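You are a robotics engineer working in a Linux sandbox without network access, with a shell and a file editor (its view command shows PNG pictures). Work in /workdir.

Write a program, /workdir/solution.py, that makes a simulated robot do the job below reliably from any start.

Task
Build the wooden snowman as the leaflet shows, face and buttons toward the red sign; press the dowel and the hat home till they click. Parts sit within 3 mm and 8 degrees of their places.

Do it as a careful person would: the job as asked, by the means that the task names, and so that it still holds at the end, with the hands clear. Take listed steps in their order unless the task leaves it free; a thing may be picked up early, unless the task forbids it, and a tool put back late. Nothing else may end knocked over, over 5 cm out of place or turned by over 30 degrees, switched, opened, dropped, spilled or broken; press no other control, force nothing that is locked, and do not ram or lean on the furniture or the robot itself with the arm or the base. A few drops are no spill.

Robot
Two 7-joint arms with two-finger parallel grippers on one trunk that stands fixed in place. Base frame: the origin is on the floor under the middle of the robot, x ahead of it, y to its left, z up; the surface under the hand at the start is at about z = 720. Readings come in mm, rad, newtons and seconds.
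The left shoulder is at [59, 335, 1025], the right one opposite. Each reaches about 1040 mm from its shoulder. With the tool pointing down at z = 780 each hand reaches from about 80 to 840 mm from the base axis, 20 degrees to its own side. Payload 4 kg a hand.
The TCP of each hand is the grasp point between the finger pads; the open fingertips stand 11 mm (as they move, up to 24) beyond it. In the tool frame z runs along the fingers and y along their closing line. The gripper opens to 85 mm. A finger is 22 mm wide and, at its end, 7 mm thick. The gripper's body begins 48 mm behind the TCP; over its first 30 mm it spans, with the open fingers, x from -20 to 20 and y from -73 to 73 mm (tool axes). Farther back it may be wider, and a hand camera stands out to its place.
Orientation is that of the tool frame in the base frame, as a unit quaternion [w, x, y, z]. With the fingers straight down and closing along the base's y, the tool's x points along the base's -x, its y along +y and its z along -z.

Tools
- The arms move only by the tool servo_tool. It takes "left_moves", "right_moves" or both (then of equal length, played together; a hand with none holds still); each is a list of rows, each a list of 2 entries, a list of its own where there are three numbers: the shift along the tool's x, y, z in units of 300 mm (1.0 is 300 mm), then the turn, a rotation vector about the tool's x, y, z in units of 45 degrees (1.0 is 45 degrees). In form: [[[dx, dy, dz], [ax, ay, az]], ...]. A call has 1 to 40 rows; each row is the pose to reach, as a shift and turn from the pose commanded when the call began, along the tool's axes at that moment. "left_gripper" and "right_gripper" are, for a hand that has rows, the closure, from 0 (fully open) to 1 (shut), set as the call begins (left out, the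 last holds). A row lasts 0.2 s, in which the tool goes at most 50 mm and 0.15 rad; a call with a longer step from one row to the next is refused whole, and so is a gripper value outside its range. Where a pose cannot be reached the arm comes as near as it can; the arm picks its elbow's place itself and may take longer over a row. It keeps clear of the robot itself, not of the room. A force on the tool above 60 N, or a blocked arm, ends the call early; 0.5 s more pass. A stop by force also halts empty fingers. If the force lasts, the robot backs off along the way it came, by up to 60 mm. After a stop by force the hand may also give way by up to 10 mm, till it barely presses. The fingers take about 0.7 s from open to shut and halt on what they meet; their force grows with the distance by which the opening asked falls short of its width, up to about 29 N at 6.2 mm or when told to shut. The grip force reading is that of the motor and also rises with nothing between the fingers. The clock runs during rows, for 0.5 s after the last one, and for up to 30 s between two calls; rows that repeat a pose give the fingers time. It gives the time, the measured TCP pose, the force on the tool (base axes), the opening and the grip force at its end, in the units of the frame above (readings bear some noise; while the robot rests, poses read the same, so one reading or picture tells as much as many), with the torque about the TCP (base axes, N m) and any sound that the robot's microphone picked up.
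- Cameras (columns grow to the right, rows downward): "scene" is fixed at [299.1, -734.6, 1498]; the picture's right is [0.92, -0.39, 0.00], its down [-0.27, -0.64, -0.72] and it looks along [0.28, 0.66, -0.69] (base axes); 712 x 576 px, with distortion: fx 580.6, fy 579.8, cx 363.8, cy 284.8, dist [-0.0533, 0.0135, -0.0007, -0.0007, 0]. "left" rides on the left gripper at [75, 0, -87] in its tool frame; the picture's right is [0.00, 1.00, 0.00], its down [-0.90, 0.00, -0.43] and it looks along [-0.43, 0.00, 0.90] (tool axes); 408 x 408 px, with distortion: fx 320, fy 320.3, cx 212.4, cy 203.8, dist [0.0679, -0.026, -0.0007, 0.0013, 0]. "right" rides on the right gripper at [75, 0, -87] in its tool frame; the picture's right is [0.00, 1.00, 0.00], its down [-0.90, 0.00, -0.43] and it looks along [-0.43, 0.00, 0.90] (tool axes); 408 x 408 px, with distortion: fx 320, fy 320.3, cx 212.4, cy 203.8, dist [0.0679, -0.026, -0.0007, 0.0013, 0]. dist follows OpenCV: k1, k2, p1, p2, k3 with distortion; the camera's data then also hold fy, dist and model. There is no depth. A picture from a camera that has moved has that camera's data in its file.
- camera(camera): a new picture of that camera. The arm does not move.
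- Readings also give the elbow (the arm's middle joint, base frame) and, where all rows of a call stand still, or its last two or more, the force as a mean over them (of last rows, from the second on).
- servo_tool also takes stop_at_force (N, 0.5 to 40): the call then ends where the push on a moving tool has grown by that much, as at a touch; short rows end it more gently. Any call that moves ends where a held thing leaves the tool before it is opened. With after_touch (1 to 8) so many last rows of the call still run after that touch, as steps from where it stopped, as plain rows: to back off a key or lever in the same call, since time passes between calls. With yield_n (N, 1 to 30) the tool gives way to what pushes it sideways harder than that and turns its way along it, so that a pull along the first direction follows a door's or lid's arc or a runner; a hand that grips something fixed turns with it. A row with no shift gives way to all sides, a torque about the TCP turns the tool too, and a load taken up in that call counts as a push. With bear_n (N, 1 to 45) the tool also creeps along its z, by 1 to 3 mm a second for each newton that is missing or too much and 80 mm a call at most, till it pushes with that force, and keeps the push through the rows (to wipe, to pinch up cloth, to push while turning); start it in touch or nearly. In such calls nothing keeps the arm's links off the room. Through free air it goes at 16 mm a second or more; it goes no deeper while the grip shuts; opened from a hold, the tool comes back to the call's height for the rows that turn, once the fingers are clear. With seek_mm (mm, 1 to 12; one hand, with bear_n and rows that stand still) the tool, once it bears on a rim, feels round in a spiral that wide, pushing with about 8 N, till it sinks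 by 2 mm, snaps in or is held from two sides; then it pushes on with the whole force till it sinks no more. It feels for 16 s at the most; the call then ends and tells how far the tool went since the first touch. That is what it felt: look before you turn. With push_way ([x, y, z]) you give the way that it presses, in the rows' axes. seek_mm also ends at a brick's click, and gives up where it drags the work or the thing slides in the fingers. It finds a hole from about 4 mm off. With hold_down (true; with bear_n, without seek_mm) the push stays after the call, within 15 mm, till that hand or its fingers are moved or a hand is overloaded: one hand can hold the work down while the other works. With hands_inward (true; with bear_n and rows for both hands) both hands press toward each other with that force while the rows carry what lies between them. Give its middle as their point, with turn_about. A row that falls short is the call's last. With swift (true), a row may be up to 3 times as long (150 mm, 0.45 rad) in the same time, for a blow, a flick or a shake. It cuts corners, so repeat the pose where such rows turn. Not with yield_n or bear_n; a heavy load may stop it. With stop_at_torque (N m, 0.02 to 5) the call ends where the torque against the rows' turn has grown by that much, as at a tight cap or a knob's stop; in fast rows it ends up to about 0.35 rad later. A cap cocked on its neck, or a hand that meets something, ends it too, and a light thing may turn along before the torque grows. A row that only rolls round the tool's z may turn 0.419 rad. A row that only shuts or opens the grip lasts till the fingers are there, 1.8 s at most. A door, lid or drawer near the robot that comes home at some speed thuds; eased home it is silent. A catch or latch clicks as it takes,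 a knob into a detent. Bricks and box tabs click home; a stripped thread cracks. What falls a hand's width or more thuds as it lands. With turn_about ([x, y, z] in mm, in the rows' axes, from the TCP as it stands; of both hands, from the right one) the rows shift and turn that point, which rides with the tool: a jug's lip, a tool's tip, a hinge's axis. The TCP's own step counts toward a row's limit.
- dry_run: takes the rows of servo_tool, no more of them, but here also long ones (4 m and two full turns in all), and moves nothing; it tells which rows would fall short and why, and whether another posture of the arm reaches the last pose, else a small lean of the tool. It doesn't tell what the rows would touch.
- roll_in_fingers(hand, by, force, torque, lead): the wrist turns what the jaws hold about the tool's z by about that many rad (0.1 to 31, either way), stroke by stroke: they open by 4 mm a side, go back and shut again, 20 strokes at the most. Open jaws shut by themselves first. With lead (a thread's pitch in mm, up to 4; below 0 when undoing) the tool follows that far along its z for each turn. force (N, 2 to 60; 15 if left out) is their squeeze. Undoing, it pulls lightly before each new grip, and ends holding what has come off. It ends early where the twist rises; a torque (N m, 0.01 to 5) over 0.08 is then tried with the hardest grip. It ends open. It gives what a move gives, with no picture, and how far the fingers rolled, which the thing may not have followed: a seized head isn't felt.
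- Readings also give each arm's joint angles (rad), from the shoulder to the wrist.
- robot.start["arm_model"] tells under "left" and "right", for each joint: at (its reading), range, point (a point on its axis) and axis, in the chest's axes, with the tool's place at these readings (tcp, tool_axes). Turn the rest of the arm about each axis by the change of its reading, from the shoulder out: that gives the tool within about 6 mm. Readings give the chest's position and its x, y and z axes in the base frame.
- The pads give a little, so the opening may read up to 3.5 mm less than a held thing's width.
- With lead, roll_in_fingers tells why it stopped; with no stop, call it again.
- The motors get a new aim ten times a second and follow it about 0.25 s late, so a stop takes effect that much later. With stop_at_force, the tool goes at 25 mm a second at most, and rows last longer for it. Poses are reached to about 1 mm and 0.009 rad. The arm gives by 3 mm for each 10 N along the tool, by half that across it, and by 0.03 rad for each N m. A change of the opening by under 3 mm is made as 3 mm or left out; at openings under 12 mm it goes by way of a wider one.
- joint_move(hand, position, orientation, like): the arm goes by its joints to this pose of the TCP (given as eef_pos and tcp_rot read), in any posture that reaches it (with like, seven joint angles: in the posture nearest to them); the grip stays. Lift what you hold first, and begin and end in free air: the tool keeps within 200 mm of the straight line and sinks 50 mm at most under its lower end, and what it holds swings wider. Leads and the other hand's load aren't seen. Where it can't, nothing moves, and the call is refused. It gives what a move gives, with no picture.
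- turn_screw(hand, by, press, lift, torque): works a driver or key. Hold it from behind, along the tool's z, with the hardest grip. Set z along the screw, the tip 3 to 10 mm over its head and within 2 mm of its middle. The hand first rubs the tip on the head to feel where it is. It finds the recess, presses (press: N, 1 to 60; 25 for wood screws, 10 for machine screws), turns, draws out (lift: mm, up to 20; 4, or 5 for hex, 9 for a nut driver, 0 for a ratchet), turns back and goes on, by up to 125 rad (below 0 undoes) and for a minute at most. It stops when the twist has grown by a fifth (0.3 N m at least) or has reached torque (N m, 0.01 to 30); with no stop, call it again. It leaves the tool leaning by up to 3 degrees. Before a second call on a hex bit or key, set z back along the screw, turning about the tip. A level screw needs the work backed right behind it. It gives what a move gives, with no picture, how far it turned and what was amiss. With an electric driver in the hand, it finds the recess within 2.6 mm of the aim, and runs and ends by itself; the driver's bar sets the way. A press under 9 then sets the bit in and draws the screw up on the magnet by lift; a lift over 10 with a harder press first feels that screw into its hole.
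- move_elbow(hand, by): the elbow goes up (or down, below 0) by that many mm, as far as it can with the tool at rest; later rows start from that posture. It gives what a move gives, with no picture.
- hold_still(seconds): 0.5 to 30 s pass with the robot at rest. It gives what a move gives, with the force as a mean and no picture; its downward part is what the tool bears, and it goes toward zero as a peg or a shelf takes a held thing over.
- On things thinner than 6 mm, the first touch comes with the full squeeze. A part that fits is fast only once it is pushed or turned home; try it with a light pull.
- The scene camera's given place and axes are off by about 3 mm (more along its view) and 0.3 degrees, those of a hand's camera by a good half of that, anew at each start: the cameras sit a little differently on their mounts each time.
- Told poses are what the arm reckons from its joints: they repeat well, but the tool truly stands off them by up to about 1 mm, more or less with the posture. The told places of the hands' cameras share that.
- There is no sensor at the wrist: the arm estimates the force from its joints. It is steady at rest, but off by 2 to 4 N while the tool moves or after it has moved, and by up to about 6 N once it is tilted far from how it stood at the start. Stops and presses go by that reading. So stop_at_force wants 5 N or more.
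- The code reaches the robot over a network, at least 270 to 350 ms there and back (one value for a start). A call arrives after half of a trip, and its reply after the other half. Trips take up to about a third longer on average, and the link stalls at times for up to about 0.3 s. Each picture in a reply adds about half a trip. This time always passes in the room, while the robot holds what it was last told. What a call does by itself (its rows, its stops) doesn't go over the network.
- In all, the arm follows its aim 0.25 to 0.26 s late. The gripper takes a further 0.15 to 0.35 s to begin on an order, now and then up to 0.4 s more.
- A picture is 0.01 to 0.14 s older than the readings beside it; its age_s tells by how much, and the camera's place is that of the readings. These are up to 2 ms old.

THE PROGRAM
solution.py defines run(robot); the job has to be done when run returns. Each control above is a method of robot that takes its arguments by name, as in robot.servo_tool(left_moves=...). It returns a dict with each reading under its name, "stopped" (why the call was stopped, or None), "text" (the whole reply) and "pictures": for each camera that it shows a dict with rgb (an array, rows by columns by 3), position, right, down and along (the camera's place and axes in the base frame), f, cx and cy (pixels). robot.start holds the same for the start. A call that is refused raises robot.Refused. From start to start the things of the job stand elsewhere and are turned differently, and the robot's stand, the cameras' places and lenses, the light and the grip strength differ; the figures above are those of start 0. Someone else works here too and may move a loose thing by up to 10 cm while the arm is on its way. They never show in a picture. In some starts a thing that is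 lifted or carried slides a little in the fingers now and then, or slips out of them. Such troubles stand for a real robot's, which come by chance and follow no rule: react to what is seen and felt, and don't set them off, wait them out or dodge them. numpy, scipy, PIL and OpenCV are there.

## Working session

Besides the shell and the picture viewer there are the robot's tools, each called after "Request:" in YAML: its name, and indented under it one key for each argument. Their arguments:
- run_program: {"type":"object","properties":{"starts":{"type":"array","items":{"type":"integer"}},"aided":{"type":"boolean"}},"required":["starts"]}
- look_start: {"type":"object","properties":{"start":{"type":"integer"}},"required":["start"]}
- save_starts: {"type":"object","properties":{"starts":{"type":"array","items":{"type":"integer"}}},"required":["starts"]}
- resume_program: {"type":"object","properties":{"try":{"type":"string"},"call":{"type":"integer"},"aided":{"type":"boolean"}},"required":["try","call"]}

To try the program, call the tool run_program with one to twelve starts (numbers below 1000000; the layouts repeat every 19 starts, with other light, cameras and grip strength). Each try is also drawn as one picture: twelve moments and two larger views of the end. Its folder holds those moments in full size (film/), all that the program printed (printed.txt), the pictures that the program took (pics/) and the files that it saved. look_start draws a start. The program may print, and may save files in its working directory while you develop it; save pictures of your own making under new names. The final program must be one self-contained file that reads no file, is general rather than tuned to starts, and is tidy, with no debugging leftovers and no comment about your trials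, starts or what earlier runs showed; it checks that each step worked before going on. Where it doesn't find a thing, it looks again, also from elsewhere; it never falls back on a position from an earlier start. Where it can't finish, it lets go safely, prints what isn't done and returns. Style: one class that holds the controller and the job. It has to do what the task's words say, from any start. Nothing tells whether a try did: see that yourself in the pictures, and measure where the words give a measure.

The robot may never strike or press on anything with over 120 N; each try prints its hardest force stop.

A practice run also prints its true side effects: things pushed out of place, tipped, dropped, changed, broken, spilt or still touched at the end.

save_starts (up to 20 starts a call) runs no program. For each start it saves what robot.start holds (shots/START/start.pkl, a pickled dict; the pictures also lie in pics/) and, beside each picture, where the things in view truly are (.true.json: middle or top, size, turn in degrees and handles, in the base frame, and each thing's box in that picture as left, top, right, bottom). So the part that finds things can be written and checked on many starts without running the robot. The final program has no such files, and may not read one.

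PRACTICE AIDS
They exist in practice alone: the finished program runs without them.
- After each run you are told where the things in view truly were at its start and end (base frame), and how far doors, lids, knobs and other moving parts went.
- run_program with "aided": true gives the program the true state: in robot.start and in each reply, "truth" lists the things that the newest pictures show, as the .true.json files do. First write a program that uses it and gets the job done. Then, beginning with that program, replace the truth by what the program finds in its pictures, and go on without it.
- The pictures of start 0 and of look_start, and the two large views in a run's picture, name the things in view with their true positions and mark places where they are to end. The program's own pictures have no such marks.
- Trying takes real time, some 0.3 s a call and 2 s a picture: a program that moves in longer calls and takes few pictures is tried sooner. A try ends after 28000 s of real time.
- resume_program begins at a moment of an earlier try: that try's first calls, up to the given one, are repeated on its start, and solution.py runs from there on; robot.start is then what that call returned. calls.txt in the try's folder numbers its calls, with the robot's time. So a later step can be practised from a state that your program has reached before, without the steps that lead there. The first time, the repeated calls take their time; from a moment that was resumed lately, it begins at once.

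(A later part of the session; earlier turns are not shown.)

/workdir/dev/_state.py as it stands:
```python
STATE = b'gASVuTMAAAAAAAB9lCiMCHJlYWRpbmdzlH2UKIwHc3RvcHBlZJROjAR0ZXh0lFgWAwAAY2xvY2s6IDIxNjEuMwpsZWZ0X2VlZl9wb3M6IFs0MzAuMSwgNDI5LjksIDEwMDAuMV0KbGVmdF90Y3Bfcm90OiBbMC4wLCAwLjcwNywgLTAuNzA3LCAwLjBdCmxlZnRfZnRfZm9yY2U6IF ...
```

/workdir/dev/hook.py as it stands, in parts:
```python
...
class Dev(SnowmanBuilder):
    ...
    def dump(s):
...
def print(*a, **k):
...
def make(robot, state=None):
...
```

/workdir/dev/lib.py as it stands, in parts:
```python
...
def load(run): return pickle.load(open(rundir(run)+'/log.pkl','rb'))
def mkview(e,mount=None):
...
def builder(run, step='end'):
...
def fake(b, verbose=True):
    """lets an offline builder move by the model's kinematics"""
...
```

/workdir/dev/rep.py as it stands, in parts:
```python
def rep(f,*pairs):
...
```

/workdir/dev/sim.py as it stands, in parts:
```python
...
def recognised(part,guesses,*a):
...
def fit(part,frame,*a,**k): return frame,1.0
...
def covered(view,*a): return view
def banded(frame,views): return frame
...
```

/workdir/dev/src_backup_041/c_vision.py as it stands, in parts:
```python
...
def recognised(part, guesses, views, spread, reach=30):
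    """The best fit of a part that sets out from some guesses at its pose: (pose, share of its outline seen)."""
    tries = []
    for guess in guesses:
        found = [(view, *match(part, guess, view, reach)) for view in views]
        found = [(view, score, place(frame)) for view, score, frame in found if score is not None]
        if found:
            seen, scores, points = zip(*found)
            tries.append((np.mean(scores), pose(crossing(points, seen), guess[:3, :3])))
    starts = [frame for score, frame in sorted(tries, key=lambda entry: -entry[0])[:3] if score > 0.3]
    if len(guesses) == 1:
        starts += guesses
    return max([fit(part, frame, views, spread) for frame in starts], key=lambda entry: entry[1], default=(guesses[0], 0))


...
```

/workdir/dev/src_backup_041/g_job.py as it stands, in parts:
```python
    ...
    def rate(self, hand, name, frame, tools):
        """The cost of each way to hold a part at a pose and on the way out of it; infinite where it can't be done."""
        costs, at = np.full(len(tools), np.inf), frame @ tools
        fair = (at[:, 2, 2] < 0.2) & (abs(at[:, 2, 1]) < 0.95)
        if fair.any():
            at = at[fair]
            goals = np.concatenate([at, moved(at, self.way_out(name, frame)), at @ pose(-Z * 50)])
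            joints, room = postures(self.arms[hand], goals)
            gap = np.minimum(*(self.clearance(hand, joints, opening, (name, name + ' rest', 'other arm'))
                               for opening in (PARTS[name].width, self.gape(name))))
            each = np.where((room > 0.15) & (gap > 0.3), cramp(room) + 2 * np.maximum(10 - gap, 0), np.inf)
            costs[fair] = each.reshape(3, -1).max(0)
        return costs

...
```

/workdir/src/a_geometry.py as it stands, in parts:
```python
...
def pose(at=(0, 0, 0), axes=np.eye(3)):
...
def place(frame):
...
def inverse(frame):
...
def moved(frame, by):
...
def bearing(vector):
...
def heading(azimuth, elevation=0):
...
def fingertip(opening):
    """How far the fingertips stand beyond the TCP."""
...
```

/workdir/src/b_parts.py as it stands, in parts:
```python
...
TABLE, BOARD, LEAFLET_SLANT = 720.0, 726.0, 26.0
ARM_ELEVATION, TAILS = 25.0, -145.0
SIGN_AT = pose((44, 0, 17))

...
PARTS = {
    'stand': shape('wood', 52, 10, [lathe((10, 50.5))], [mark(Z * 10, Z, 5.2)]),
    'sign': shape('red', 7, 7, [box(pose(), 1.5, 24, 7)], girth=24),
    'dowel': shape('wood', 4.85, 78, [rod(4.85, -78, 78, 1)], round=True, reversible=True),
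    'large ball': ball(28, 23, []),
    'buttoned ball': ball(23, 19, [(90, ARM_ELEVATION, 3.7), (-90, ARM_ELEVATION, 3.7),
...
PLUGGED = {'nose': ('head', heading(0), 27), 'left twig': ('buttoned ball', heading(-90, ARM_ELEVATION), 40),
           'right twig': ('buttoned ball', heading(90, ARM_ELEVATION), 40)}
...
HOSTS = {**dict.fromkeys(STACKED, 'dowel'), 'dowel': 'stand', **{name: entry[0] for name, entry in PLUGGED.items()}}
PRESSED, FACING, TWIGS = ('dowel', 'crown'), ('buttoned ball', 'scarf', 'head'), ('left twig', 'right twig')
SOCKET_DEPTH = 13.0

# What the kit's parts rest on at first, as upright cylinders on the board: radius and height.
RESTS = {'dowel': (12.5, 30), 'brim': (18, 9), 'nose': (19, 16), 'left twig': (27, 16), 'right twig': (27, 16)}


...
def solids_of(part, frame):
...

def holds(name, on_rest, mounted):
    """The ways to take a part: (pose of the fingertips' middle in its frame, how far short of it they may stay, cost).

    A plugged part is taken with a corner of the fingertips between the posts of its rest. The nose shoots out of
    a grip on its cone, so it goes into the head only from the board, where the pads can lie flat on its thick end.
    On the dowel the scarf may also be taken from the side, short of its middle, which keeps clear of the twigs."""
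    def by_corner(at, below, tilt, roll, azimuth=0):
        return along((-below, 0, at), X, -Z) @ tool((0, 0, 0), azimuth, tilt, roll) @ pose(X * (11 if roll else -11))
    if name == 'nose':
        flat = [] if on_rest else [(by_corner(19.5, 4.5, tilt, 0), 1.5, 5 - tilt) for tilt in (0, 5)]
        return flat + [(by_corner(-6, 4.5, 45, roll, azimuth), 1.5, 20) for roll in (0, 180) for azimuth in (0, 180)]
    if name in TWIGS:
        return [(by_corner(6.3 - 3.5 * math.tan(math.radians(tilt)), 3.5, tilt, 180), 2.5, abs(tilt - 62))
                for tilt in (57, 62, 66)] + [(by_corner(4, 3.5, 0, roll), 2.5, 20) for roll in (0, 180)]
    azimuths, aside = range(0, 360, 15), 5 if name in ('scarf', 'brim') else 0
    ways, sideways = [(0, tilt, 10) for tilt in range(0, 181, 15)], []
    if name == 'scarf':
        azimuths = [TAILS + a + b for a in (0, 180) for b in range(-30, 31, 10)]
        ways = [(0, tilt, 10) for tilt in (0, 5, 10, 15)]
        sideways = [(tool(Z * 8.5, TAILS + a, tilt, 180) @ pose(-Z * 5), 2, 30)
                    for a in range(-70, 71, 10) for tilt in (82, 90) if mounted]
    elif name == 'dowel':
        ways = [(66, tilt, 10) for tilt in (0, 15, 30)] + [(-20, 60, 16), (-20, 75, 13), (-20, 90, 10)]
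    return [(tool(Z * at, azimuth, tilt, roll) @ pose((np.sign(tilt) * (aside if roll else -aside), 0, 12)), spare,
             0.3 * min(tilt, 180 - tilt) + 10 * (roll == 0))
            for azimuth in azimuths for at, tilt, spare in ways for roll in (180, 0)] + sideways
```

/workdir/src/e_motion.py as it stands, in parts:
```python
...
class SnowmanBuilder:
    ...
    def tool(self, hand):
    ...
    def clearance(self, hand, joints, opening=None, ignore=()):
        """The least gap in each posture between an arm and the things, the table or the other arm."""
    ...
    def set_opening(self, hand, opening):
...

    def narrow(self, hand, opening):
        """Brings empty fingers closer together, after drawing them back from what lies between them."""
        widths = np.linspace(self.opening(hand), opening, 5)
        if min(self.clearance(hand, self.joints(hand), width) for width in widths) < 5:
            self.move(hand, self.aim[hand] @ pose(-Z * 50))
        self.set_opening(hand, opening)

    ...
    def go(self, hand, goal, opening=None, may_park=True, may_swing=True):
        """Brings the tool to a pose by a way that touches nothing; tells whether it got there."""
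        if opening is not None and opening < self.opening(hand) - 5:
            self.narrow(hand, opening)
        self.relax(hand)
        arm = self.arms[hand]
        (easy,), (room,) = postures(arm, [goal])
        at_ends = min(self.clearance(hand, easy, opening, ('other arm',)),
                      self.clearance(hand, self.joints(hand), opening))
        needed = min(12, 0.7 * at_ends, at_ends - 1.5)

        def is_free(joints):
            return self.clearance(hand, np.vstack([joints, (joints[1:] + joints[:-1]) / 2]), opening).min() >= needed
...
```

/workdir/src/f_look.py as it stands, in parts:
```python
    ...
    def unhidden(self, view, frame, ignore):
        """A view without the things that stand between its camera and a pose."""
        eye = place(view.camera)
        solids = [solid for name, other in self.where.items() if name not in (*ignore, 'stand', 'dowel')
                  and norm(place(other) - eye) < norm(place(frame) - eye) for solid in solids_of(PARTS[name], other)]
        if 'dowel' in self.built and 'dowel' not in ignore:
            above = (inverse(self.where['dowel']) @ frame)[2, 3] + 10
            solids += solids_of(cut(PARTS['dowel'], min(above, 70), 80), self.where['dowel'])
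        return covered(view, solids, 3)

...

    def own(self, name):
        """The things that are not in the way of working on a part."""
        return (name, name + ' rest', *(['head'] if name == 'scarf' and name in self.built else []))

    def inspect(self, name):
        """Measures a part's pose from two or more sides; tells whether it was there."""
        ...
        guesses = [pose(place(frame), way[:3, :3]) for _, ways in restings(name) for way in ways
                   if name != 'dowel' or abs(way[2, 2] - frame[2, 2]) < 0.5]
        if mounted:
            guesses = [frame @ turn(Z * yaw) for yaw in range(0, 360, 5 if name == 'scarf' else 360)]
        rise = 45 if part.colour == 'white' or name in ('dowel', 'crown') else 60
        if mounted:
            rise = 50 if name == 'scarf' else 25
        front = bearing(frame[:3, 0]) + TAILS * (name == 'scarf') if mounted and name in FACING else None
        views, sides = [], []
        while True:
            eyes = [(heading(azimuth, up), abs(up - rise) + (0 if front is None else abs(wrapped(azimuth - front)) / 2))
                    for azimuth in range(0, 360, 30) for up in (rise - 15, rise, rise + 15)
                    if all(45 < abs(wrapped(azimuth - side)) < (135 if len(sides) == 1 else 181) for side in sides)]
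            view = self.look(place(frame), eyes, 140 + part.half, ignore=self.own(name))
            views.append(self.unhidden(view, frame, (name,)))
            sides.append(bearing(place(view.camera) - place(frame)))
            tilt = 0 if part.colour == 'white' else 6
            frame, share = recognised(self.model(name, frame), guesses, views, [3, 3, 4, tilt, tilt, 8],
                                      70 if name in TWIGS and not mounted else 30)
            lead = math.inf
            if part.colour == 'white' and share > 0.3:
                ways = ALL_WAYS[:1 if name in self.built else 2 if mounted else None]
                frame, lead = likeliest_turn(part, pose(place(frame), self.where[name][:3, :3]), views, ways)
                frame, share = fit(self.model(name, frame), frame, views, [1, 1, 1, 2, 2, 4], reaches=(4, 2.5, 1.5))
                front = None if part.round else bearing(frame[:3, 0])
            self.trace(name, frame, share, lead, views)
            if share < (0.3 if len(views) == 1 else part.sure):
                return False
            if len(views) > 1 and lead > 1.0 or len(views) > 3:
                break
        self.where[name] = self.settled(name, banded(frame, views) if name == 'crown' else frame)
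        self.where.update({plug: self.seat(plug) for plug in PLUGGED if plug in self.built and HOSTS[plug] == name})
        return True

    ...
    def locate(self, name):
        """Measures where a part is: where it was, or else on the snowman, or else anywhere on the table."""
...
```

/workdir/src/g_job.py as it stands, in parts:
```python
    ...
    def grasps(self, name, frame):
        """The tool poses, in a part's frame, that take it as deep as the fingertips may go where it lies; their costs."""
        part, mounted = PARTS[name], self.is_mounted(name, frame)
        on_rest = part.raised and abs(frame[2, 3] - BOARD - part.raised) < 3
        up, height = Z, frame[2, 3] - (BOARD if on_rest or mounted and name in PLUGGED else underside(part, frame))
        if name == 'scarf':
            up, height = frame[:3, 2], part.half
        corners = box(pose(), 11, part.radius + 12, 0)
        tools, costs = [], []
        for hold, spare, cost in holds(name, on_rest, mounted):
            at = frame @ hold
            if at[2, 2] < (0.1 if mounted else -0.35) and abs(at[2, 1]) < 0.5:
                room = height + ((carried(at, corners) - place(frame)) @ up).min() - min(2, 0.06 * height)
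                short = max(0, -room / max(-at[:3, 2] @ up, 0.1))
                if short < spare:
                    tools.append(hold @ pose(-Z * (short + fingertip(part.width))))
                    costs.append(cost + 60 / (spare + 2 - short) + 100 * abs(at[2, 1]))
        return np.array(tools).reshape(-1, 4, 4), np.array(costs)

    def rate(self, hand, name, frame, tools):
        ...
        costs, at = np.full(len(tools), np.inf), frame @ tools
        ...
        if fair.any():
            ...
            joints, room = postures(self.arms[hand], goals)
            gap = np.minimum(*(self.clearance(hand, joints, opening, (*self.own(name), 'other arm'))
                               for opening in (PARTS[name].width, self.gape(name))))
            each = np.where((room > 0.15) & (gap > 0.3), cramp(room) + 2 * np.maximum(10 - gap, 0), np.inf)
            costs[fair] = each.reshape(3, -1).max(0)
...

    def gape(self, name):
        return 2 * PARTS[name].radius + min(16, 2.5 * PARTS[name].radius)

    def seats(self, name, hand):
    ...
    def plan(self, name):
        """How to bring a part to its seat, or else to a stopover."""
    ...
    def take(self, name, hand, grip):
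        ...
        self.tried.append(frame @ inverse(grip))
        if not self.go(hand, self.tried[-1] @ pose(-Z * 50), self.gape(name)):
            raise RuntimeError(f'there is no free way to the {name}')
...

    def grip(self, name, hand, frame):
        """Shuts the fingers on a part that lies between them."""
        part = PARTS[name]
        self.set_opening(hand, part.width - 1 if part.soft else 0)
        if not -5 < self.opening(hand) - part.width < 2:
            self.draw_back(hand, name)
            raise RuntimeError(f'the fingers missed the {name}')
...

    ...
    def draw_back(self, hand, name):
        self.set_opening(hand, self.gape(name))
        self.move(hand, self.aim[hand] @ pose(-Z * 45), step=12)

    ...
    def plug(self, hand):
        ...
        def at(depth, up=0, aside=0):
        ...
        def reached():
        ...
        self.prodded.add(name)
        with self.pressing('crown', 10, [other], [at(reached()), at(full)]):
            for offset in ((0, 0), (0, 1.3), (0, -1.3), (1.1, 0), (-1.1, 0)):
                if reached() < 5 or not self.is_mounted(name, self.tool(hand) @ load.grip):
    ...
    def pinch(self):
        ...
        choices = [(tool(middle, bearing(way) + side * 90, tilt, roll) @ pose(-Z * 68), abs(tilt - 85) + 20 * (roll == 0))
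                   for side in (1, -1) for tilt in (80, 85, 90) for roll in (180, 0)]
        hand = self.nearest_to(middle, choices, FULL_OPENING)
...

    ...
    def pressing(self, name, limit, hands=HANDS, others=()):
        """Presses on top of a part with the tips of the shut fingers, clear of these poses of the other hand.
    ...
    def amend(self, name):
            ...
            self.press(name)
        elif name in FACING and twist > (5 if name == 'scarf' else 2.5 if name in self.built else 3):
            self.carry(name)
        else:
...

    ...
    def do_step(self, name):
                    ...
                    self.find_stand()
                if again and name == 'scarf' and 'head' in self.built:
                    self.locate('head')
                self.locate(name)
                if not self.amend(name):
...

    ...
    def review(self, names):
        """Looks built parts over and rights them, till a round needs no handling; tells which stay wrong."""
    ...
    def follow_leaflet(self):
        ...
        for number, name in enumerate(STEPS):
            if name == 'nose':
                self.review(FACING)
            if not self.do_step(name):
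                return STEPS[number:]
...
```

```bash
cd /workdir && cat > /tmp/t2.py <<'EOF'
exec(open('/workdir/dev/lib.py').read())
b=builder('42:26'); part=PARTS['crown']; E=[]
for d in sorted(glob.glob('/workdir/runs/04[124]*')):
    L=load(d); prev=None
    for e in L:
        f=[x for x in e['fits'] if x[0]=='crown']; t=[t for t in (e['truth'] or []) if 'crown' in t['name']]
        if e['tag']!='inspect' or not f or not t or t[0]['centre'][2]<880: prev=None; continue
        if prev is None: prev=e; continue
        b.where=dict(e['where']); b.built=set(e['built']); start=b.where['crown']; res=[]
        for off in (0,4):
            s0=moved(start,heading(e['n']*77)*off)
            for mask in (0,1):
                V=[b.unhidden(mkview(x),s0,('crown',)) for x in (prev,e)]
                if mask: V=[covered(v,solids_of(PARTS['brim'],b.where['brim']),3) for v in V]
                fr,sh=recognised(part,[s0],V[:1],[3,3,4,6,6,8]); fr,sh=recognised(part,[s0],V,[3,3,4,6,6,8])
                res.append((place(fr)-t[0]['centre'],sh,banded(fr,V)[2,2]>0))
        print(d[-11:],e['n'],'true z',t[0]['centre'][2],' | '.join(f'{r[0].round(1)} {r[1]:.2f} {"" if r[2] else "FLIP"}' for r in res)); prev=None
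EOF
python /tmp/t2.py | sed 's/  */ /g'
```

```text
041_start21 307 true z 889.0 [-0.3 -0. 0.5] 0.93 | [-0.3 -0. 0. ] 0.93 | [-0.3 -0. 0.5] 0.93 | [-0.3 -0. 0. ] 0.92 
041_start21 543 true z 888.0 [ 0.2 -0.6 1.2] 0.87 | [ 0.1 -0.6 0.8] 0.93 | [ 0.3 -0.5 1.2] 0.86 | [ 0.2 -0.6 0.9] 0.92 
041_start23 325 true z 889.0 [ 0.6 -0.3 0.1] 0.90 | [ 0.7 -0.3 -0.1] 0.95 | [ 0.6 -0.3 0.1] 0.92 | [ 0.6 -0.3 -0.1] 0.94 
041_start23 559 true z 888.0 [-0.1 -0.2 1. ] 0.88 | [-0.2 -0.2 0.9] 0.95 | [-0.1 -0.1 0.9] 0.87 | [-0.2 -0.2 0.9] 0.93 
041_start25 317 true z 889.0 [-0.2 0.1 0.4] 0.90 | [-0.3 0.2 0.1] 0.90 | [-0.2 0.1 0.4] 0.89 | [-0.2 0.2 0. ] 0.90 
041_start25 732 true z 888.0 [0.3 0.4 1.4] 0.90 | [0.3 0.4 1.1] 0.87 | [-1.9 -3.8 -0.1] 0.57 | [ 0.5 0.2 10.2] 0.65 
041_start26 300 true z 889.0 [ 0.5 -0.9 0.3] 0.78 | [ 0.5 -0.9 0.1] 0.82 | [ 0.5 -0.9 0.3] 0.80 | [ 0.6 -0.9 0.1] 0.83 
041_start28 310 true z 889.0 [-0.2 0.6 0.3] 0.91 | [-0.3 0.6 -0. ] 0.94 | [-0.3 0.6 0.4] 0.89 | [-0.3 0.6 -0. ] 0.93 
041_start28 537 true z 888.0 [0.2 0.3 0.8] 0.93 | [0.2 0.2 0.5] 0.95 | [0.2 0.3 0.8] 0.92 | [0.2 0.2 0.5] 0.95 
041_start30 358 true z 889.0 [-1. 0.5 0.4] 0.88 | [-1. 0.5 0.2] 0.97 | [-1. 0.5 0.4] 0.90 | [-1. 0.5 0.2] 0.95 
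041_start30 623 true z 888.0 [0.5 0.3 0.6] 0.92 | [0.4 0.1 0.2] 0.94 | [0.5 0.3 0.6] 0.91 | [0.4 0.2 0.2] 0.95 
041_start30 639 true z 888.0 [0. 0.3 0.8] 0.89 | [0. 0.1 0.5] 0.88 | [0. 0.2 0.8] 0.89 | [-0. 0.1 0.6] 0.88 
041_start31 306 true z 889.0 [0.2 0.1 0.5] 0.93 | [0.2 0.1 0.2] 0.97 | [0.2 0.1 0.5] 0.92 | [0.1 0.2 0.1] 0.93 
041_start32 323 true z 889.0 [ 0.9 -0.2 0.3] 0.75 | [ 0.9 -0.1 0.4] 0.81 | [ 0.9 -0.1 0.3] 0.77 | [ 0.9 -0.1 0.4] 0.81 
041_start32 597 true z 888.0 [0.9 0.6 1.7] 0.90 | [1. 0.5 1.5] 0.95 | [0.9 0.6 1.8] 0.90 | [1. 0.5 1.5] 0.95 
041_start32 613 true z 888.0 [1. 0.2 2. ] 0.87 | [1.1 0.2 1.8] 0.90 | [1. 0.3 2. ] 0.87 | [1.1 0.3 1.8] 0.88 
041_start35 304 true z 889.0 [ 1. -0.3 0.2] 0.86 | [ 0.9 -0.4 0.1] 0.91 | [ 1. -0.3 0.3] 0.83 | [ 0.9 -0.4 0.1] 0.93 
041_start36 325 true z 889.0 [-0.3 -0.1 0.4] 0.88 | [-0.3 -0.1 0. ] 0.89 | [-0.3 -0.1 0.4] 0.88 | [-0.4 -0.1 0. ] 0.89 
041_start36 567 true z 888.0 [-0.2 0.4 0.9] 0.81 | [-0.2 0.2 0.6] 0.86 | [-0.2 0.4 0.9] 0.80 | [-0.2 0.2 0.7] 0.84 
041_start36 581 true z 888.0 [-0.5 0.3 0.9] 0.91 | [-0.5 0.3 0.6] 0.95 | [-0.5 0.3 0.9] 0.92 | [-0.5 0.4 0.6] 0.95 
042_start22 335 true z 889.0 [0.2 0.2 0.8] 0.90 | [0.2 0.2 0.4] 0.98 | [-1.1 0.5 -8.5] 0.44 | [0.1 0.2 0.4] 0.95 
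042_start22 354 true z 888.0 [0.4 0.3 0.9] 0.83 | [0.4 0. 0.8] 0.90 | [0.4 0.3 1. ] 0.84 | [0.4 0. 0.8] 0.91 
042_start22 677 true z 888.0 [ 0.3 -0.1 0.6] 0.83 | [ 0.3 -0.4 0.4] 0.87 | [ 0.3 -0.1 0.6] 0.83 | [ 0.3 -0.4 0.4] 0.88 
042_start24 308 true z 889.0 [-0.2 -0.1 0.4] 0.83 | [-0.3 -0.1 0.2] 0.89 FLIP | [-0.2 -0.1 0.3] 0.82 | [-0.3 -0.1 0.2] 0.90 FLIP
042_start24 568 true z 888.0 [0.1 0. 0.7] 0.77 | [-0.1 0.2 0.6] 0.80 | [-1.8 0.8 0.7] 0.61 | [-3.4 1.5 1.3] 0.56 
042_start25 413 true z 889.0 [ 0.3 -0.2 0.2] 0.92 | [ 0.2 -0.2 -0.1] 0.96 | [ 0.2 -0.2 0.3] 0.92 | [ 0.2 -0.1 -0.1] 0.96 
042_start25 863 true z 888.0 [-0.1 0.3 1.4] 0.86 | [-0.2 0.4 1.1] 0.85 | [-0.4 0.1 1.1] 0.74 | [-0.2 0.4 1.1] 0.86 
042_start26 309 true z 889.0 [ 0.2 -0.2 -0.1] 0.75 | [ 0.2 -0.2 -0.3] 0.79 | [ 0.2 -0.2 -0.1] 0.76 | [ 0.3 -0.2 -0.2] 0.80 
042_start26 570 true z 888.0 [0.4 0.2 0.5] 0.92 | [0.4 0.1 0.4] 0.95 | [0.4 0.2 0.5] 0.92 | [0.4 0.2 0.4] 0.95 
042_start26 586 true z 888.0 [-0.1 -0.8 0.3] 0.92 | [-0.1 -0.8 0.1] 0.94 | [-0.1 -0.8 0.3] 0.92 | [-0.1 -0.9 0.1] 0.94 
042_start27 345 true z 889.0 [1. 0.2 0.5] 0.76 | [0.9 0.2 0.5] 0.79 | [1. 0.2 0.5] 0.77 | [0.9 0.2 0.5] 0.77 
042_start31 333 true z 889.0 [-0. 0.3 0.8] 0.91 | [-0.1 0.3 0.4] 0.96 | [-0. 0.3 0.8] 0.91 | [-0.1 0.3 0.5] 0.95 
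042_start31 562 true z 888.0 [-0.1 -0.2 1.1] 0.75 | [-0.1 -0.4 0.9] 0.83 | [-0.1 -0.2 1.1] 0.82 | [-0.1 -0.4 0.9] 0.84 
042_start33 320 true z 889.0 [-0.4 -0. 0.7] 0.91 | [-0.5 -0.1 0.4] 0.93 | [-0.4 -0. 0.7] 0.92 | [-0.4 -0.1 0.3] 0.93 
042_start33 631 true z 888.0 [0.1 0. 1.1] 0.91 | [ 0. -0. 0.7] 0.94 | [0.1 0.1 1.1] 0.90 | [-0. -0. 0.7] 0.94 
042_start34 378 true z 889.0 [-0.2 -0.8 0.3] 0.91 | [-0.3 -0.8 0.1] 0.90 | [ 5.9 -4.5 -1.7] 0.53 | [-0.3 -0.8 0.1] 0.89 
042_start34 631 true z 888.0 [-0.6 0.4 0.8] 0.89 | [-0.6 0.4 0.5] 0.92 FLIP | [-0.6 0.4 0.8] 0.90 | [-0.6 0.4 0.5] 0.90 
042_start35 361 true z 889.0 [ 0.8 -0.2 0.3] 0.84 | [ 0.8 -0.3 0. ] 0.90 FLIP | [ 0.7 -0. 0.2] 0.86 | [ 0.8 -0.3 0. ] 0.91 
042_start35 642 true z 888.0 [0.4 0.3 1.2] 0.91 | [0.5 0.3 0.8] 0.93 | [0.4 0.3 1.2] 0.91 | [0.4 0.3 0.9] 0.93 
042_start37 436 true z 889.0 [ 1. -1. 0.2] 0.91 | [ 0.9 -1. -0.1] 0.97 | [ 1. -0.9 0.2] 0.91 | [ 0.9 -1. -0.1] 0.95 FLIP
042_start38 310 true z 889.0 [-0.4 -0.4 0.3] 0.89 | [-0.4 -0.4 -0.1] 0.98 | [-0.4 -0.3 0.3] 0.89 | [-0.4 -0.3 -0.2] 0.97 
044_start25 136 true z 888.0 [ 0. -0.2 1. ] 0.92 | [ 0.1 -0.3 0.7] 0.93 | [ 0. -0.2 1. ] 0.91 | [ 0.1 -0.2 0.7] 0.90 
044_start25 156 true z 888.0 [ 3.1 4.1 -0.3] 0.59 | [-0.4 -0.7 1.4] 0.91 | [-5.8 7.7 1.9] 0.38 | [-0.5 -0.8 1.4] 0.89 
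044_start25 162 true z 888.0 [ 2.5 2.9 -1.4] 0.60 | [-0. -0.3 1.1] 0.89 | [ 0. -0.3 1.5] 0.84 | [-0.1 -0.3 1.1] 0.89 
044_start25 168 true z 888.0 [ 2.2 2.7 -0. ] 0.59 | [ 0.1 -0.6 1. ] 0.92 | [1.2 1. 0.5] 0.69 | [ 0.1 -0.6 1.1] 0.89 
044_start25 174 true z 888.0 [2.2 2.8 0.4] 0.59 | [-0.3 -0.6 1.3] 0.92 | [-4. -1.8 -9.6] 0.32 FLIP | [-0.4 -0.7 1.3] 0.94 
044_start25 180 true z 888.0 [-1.7 -0.9 -7.7] 0.45 | [-0.3 -0.4 1.4] 0.88 | [-1.6 -0.3 -8. ] 0.50 | [-0.4 -0.4 1.4] 0.89 
044_start25 186 true z 888.0 [ 2.5 2.5 -1. ] 0.57 | [ 0.2 -0.5 1.4] 0.92 | [ 0.3 -0.4 1.6] 0.87 | [ 0.2 -0.5 1.4] 0.93 
044_start25 192 true z 888.0 [-1. -0.8 -8.6] 0.49 | [ 3.1 3.1 -1.1] 0.62 | [ 3.2 3.6 -1. ] 0.62 | [ 0. -0.2 1. ] 0.88 
044_start25 198 true z 888.0 [ 3. 3.8 -2.2] 0.57 | [-0.2 -0.3 1.2] 0.91 | [-1.6 0.2 -7.1] 0.53 | [-0.3 -0.3 1.3] 0.91 
044_start25 204 true z 888.0 [1.6 2.5 0.2] 0.61 | [-0.4 -0.8 1.3] 0.93 | [-0.5 -1.3 -9.9] 0.54 | [-0.4 -0.8 1.3] 0.93 
044_start25 210 true z 888.0 [-0.7 -0.5 -8.5] 0.43 | [-0.4 -0.6 1.5] 0.91 | [-0.2 -0.6 1.9] 0.84 | [-0.4 -0.6 1.5] 0.91 
044_start25 384 true z 889.0 [-0.1 -0.5 -0.3] 0.89 | [-0.1 -0.5 -0.6] 0.89 | [-0.1 -0.5 -0.3] 0.87 | [-0.1 -0.5 -0.6] 0.88 
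044_start25 403 true z 888.0 [ 4. 4.7 -0.3] 0.56 | [ 0.2 -0.4 1.5] 0.91 | [-4.5 -3.6 -7.6] 0.39 | [ 0.2 -0.4 1.5] 0.89 
044_start25 409 true z 888.0 [2. 2.7 0.4] 0.61 | [ 0. -0.3 1.5] 0.93 | [-4.4 4.1 0.1] 0.35 | [ 0. -0.4 1.5] 0.92 
044_start25 415 true z 888.0 [-0.2 -0.2 -9.2] 0.48 | [ 0.1 -0.4 1.1] 0.90 | [ 0.2 -0.4 1.5] 0.86 | [ 0.1 -0.4 1.1] 0.89 
044_start25 421 true z 888.0 [-0.1 -0.5 -8.8] 0.47 | [ 0.6 -0.3 1.3] 0.87 | [ 3.4 3. -0.4] 0.56 | [ 0.6 -0.4 1.3] 0.87 
044_start25 427 true z 888.0 [ 3.5 3.9 -1.7] 0.60 | [-0.3 -1.2 2.7] 0.72 | [-1.1 -0.4 -7.7] 0.51 | [-0.3 -1.3 2.7] 0.73 
044_start25 433 true z 888.0 [ 2.9 3.3 -1. ] 0.61 | [ 0.2 -0.1 1.7] 0.91 | [-0.6 -0.4 -8.2] 0.48 | [-0.2 -0.7 2.3] 0.78 
044_start25 439 true z 888.0 [ 3.9 4.4 -2.5] 0.52 | [ 0.2 -0.3 1.5] 0.90 | [2. 1.6 0.1] 0.71 | [ 0.2 -0.4 1.5] 0.88 
044_start25 445 true z 888.0 [-0.1 -0.5 -8.8] 0.49 | [ 0.6 -0.4 1. ] 0.92 | [-0.5 0.2 -7.6] 0.52 | [ 0.6 -0.4 1. ] 0.93 
044_start25 451 true z 888.0 [-0.5 -0.2 -8.3] 0.42 | [ 2.5 -1. 3.6] 0.61 | [-1.2 -0. -7.3] 0.51 | [ 2.4 -1.1 3.5] 0.59 
044_start25 457 true z 888.0 [-0.5 -0.7 -8.2] 0.49 | [-0.1 -0.6 1.7] 0.89 | [ 0.1 -0.6 2.2] 0.90 | [-0.1 -0.6 1.7] 0.89 
044_start25 558 true z 889.0 [-0.2 0.5 0.4] 0.92 | [-0.2 0.5 0.1] 0.91 | [-0.1 0.2 7.3] 0.62 | [-0.2 0.5 0.1] 0.91 
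044_start25 577 true z 889.0 [-0.4 -0.5 0.2] 0.84 | [-0.4 -0.5 0.2] 0.93 | [-0.4 -0.5 0.2] 0.84 | [-0.4 -0.5 0.2] 0.93 
```

```bash
cd /workdir && head -3 runs/044_start25/calls.txt; wc -l runs/044_start25/calls.txt; grep -n " 2459" runs/044_start25/calls.txt | head; python - <<'EOF'
import pickle
print({k:v[0] for k,v in pickle.load(open('/workdir/runs/044_start25/states.pkl','rb')).items()})
EOF
tail -12 simout/c.txt | cut -c1-220
```

```text
1 1.9 s servo_tool
2 10.0 s joint_move
3 11.5 s servo_tool
1547 runs/044_start25/calls.txt
993:993 2459.2 s camera
{'buttoned ball': 0, 'end': 657, 'scarf': 6, 'head': 103, 'crown': 131, 'nose': 210, 'left twig': 214, 'right twig': 220, "buttoned ball'": 224, "scarf'": 248, "head'": 332, "crown'": 379, "nose'": 457, "head''": 478, "left twig'": 531, "right twig'": 536, "buttoned ball''": 540, "scarf''": 546, "head'''": 550, "crown''": 554, "nose''": 577, "left twig''": 649, "right twig''": 653}
L6 seed 3 stand [585.  65.] ok rows 3483 swings 21 pics 139 plans 14 room 0.05 low 9.0 72s moved ['stand', 'scarf']
L7 seed 3 stand [595. -15.] ok rows 2934 swings 14 pics 116 plans 12 room 0.06 low 5.2 64s moved ['scarf', 'crown', 'left twig']
L8 seed 3 stand [596. -65.] ok rows 3100 swings 13 pics 129 plans 12 room 0.07 low 6.8 66s moved ['scarf']
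L9 seed 3 stand [574. -84.] ok rows 2959 swings 14 pics 116 plans 12 room 0.16 low 7.7 55s moved ['stand', 'large ball', 'left twig']
L10 seed 3 stand [645. -65.] ok rows 2851 swings 8 pics 111 plans 11 room 0.08 low 7.0 60s moved ['scarf', 'brim', 'crown']
L11 seed 3 stand [529. -93.] ok rows 3981 swings 22 pics 148 plans 16 room 0.14 low -13.9 132s moved ['stand', 'dowel', 'buttoned ball']
      1 LOW -13.9 left row 0/12 noarm -13.9 {} ['carry', 'insert', 'sight', 'hover', 'go_to_best', 'go']
      2 >> left twig LookupError('no hand can get there') ['amend', 'carry', 'plug', '__enter__', 'pressing', 'nearest_to']
L12 seed 3 stand [ 594. -115.] ok rows 3524 swings 13 pics 143 plans 15 room 0.06 low 5.4 69s moved ['buttoned ball', 'crown']
L13 seed 3 stand [ 646. -115.] ok rows 2817 swings 11 pics 111 plans 11 room 0.15 low 5.4 60s moved ['brim', 'crown']
L14 seed 3 stand [645. -65.] ok rows 3175 swings 13 pics 134 plans 13 room 0.12 low 6.8 67s moved ['scarf', 'head', 'brim', 'crown', 'right twig']
L15 seed 3 stand [595. -15.] ok rows 3053 swings 13 pics 115 plans 12 room 0.06 low 5.4 61s moved ['brim', 'crown']
```

```bash
cd /workdir && cat > /tmp/e4.py <<'EOF'
exec(open('/workdir/dev/rep.py').read())
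rep('b_parts.py',
("ARM_ELEVATION, TAILS = 25.0, -145.0\n","ARM_ELEVATION, TAILS, TAILS_WIDTH = 25.0, -145.0, 20.5\n"),
("def holds(name, on_rest, mounted):","def holds(name, on_rest, under_head):"),
("""    On the dowel the scarf may also be taken from the side, short of its middle, which keeps clear of the twigs.\"\"\"""",
"""    Under the head the scarf is taken by its tails.\"\"\""""),
("""    azimuths, aside = range(0, 360, 15), 5 if name in ('scarf', 'brim') else 0
    ways, sideways = [(0, tilt, 10) for tilt in range(0, 181, 15)], []
""","""    if under_head:
        return [(tool(heading(TAILS) * 22.5 - Z * 2.5, TAILS + 180, tilt, roll) @ pose(X * (-11 if roll else 11)), 1,
                 tilt + roll / 10) for tilt in (10, 17, 25, 35) for roll in (0, 180)]
    azimuths, aside = range(0, 360, 15), 5 if name in ('scarf', 'brim') else 0
    ways = [(0, tilt, 10) for tilt in range(0, 181, 15)]
"""),
("""        sideways = [(tool(Z * 8.5, TAILS + a, tilt, 180) @ pose(-Z * 5), 2, 30)
                    for a in range(-70, 71, 10) for tilt in (82, 90) if mounted]
""",""),
(" for roll in (180, 0)] + sideways"," for roll in (180, 0)]"),
("SOCKET_DEPTH = 13.0\n","SOCKET_DEPTH = 13.0\n\n# How far a part that has a front may be turned before it is set right.\nLEEWAY = {'buttoned ball': 2.5, 'scarf': 4, 'head': 3}\n"),
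("PRESSED, FACING, TWIGS = ('dowel', 'crown'), ('buttoned ball', 'scarf', 'head'), ('left twig', 'right twig')",
 "PRESSED, FACING, TWIGS = ('dowel', 'crown'), ('buttoned ball', 'scarf', 'head'), ('left twig', 'right twig')"),
)
rep('c_vision.py',
("""    if len(guesses) == 1:
        starts += guesses
    return max([fit(part, frame, views, spread) for frame in starts], key=lambda entry: entry[1], default=(guesses[0], 0))
""","""    fits = [(guesses[0], 0)] + [fit(part, frame, views, spread) for frame in starts + guesses * (len(guesses) == 1)]
    if len(guesses) == 1 and max(share for _, share in fits) < 0.75:
        fits += [fit(part, moved(guesses[0], 4 * way), views, spread) for way in (X, Y, -X, -Y)]
    return max(fits, key=lambda entry: entry[1])
"""))
rep('e_motion.py',
("""    def narrow(self, hand, opening):
        \"\"\"Brings empty fingers closer together, after drawing them back from what lies between them.\"\"\"
""","""    def ready_fingers(self, hand, opening):
        \"\"\"Opens or shuts empty fingers, after drawing them back from what they would touch.\"\"\"
"""),
("""        if opening is not None and opening < self.opening(hand) - 5:
            self.narrow(hand, opening)
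""","""        if opening is not None and abs(opening - self.opening(hand)) > 5:
            self.ready_fingers(hand, opening)
"""))
rep('f_look.py',
("""        if 'dowel' in self.built and 'dowel' not in ignore:
""","""        if 'crown' in ignore and 'brim' in self.built:
            solids += solids_of(PARTS['brim'], self.where['brim'])
        if 'dowel' in self.built and 'dowel' not in ignore:
"""),
("""\"\"\"A view without the things that stand between its camera and a pose.\"\"\"""",
 """\"\"\"A view without the things that stand between its camera and a pose, and without the brim behind the crown.\"\"\""""),
("""    def own(self, name):
        \"\"\"The things that are not in the way of working on a part.\"\"\"
        return (name, name + ' rest', *(['head'] if name == 'scarf' and name in self.built else []))

""","""    def under_head(self, name):
        return name == 'scarf' and 'head' in self.built

"""),
("""ignore=self.own(name))""","""ignore=ignore)"""),
("""        views, sides = [], []
""","""        views, sides, ignore = [], [], [name, name + ' rest'] + ['head'] * self.under_head(name)
"""),
("banded(frame, views) if name == 'crown' else frame)","banded(frame, views) if name == 'crown' and not mounted else frame)"),
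)
rep('g_job.py',
("up, height = frame[:3, 2], part.half","up, height = frame[:3, 2], math.inf if self.under_head(name) else part.half"),
("in holds(name, on_rest, mounted):","in holds(name, on_rest, self.under_head(name)):"),
("fingertip(part.width))))","fingertip(self.jaws(name)[0]))))"),
("""            gap = np.minimum(*(self.clearance(hand, joints, opening, (*self.own(name), 'other arm'))
                               for opening in (PARTS[name].width, self.gape(name))))
""","""            gap = np.minimum(*(self.clearance(hand, joints, opening, (name, name + ' rest', 'other arm'))
                               for opening in self.jaws(name)))
"""),
("""    def gape(self, name):
        return 2 * PARTS[name].radius + min(16, 2.5 * PARTS[name].radius)
""","""    def jaws(self, name):
        \"\"\"The opening at which a part is held, and the one with which the fingers come and go.\"\"\"
        part = PARTS[name]
        if self.under_head(name):
            return TAILS_WIDTH, TAILS_WIDTH + 8
        return part.width, 2 * part.radius + min(16, 2.5 * part.radius)
"""),
("pose(-Z * 50), self.gape(name)):","pose(-Z * 50), self.jaws(name)[1]):"),
("""        part = PARTS[name]
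        self.set_opening(hand, part.width - 1 if part.soft else 0)
        if not -5 < self.opening(hand) - part.width < 2:
""","""        width = self.jaws(name)[0]
        self.set_opening(hand, width - 1 if PARTS[name].soft else 0)
        if not -5 < self.opening(hand) - width < 2:
"""),
("self.set_opening(hand, self.gape(name))","self.set_opening(hand, self.jaws(name)[1])"),
("twist > (5 if name == 'scarf' else 2.5 if name in self.built else 3)","twist > LEEWAY[name] + 2 * self.under_head(name)"),
("""                if again and name == 'scarf' and 'head' in self.built:
                    self.locate('head')
""",""),
("""            if name == 'nose':
                self.review(FACING)
""","""            if name == 'head':
                self.review(FACING[:-1])
"""),
("""        with self.pressing('crown', 10, [other], [at(reached()), at(full)]):
""","""        with contextlib.ExitStack() as helping:
            with contextlib.suppress(LookupError):
                helping.enter_context(self.pressing('crown', 10, [other], [at(reached()), at(full)]))
"""),
)
EOF
python /tmp/e4.py; cat > /tmp/t1.py <<'EOF'
exec(open('/workdir/dev/lib.py').read())
b=fake(builder('44:25','head'))
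p=b.plan('scarf'); print(p.cost,p.hand,bearing(p.target[:3,0]),(b.where['scarf']@inverse(p.grip)).round(2))
EOF
python /tmp/t1.py;  python dev/state.py 44:25 head; cat > dev/x7.py <<'EOF'
TRIES = 4
def run(robot):
    b = make(robot, STATE)
    try:
        print(b.review((*FACING, 'crown', *PLUGGED)))
    finally:
        b.dump()
EOF
dev/build.sh dev/_state.py dev/x7.py; export OMP_NUM_THREADS=1 OPENBLAS_NUM_THREADS=1; pkill -f sim.py; (nohup python dev/sim.py "[2,3]" "[14,11]" > simout/d.txt 2>&1 &)
```

```text
53.63609816277963 left -176.2382559729344 [[  0.54   0.84  -0.09 615.43]
 [  0.82  -0.55  -0.15  63.39]
 [ -0.17  -0.    -0.98 853.74]
 [  0.     0.     0.     1.  ]]
/workdir/runs/044_start25 call 103
1998 solution.py
```

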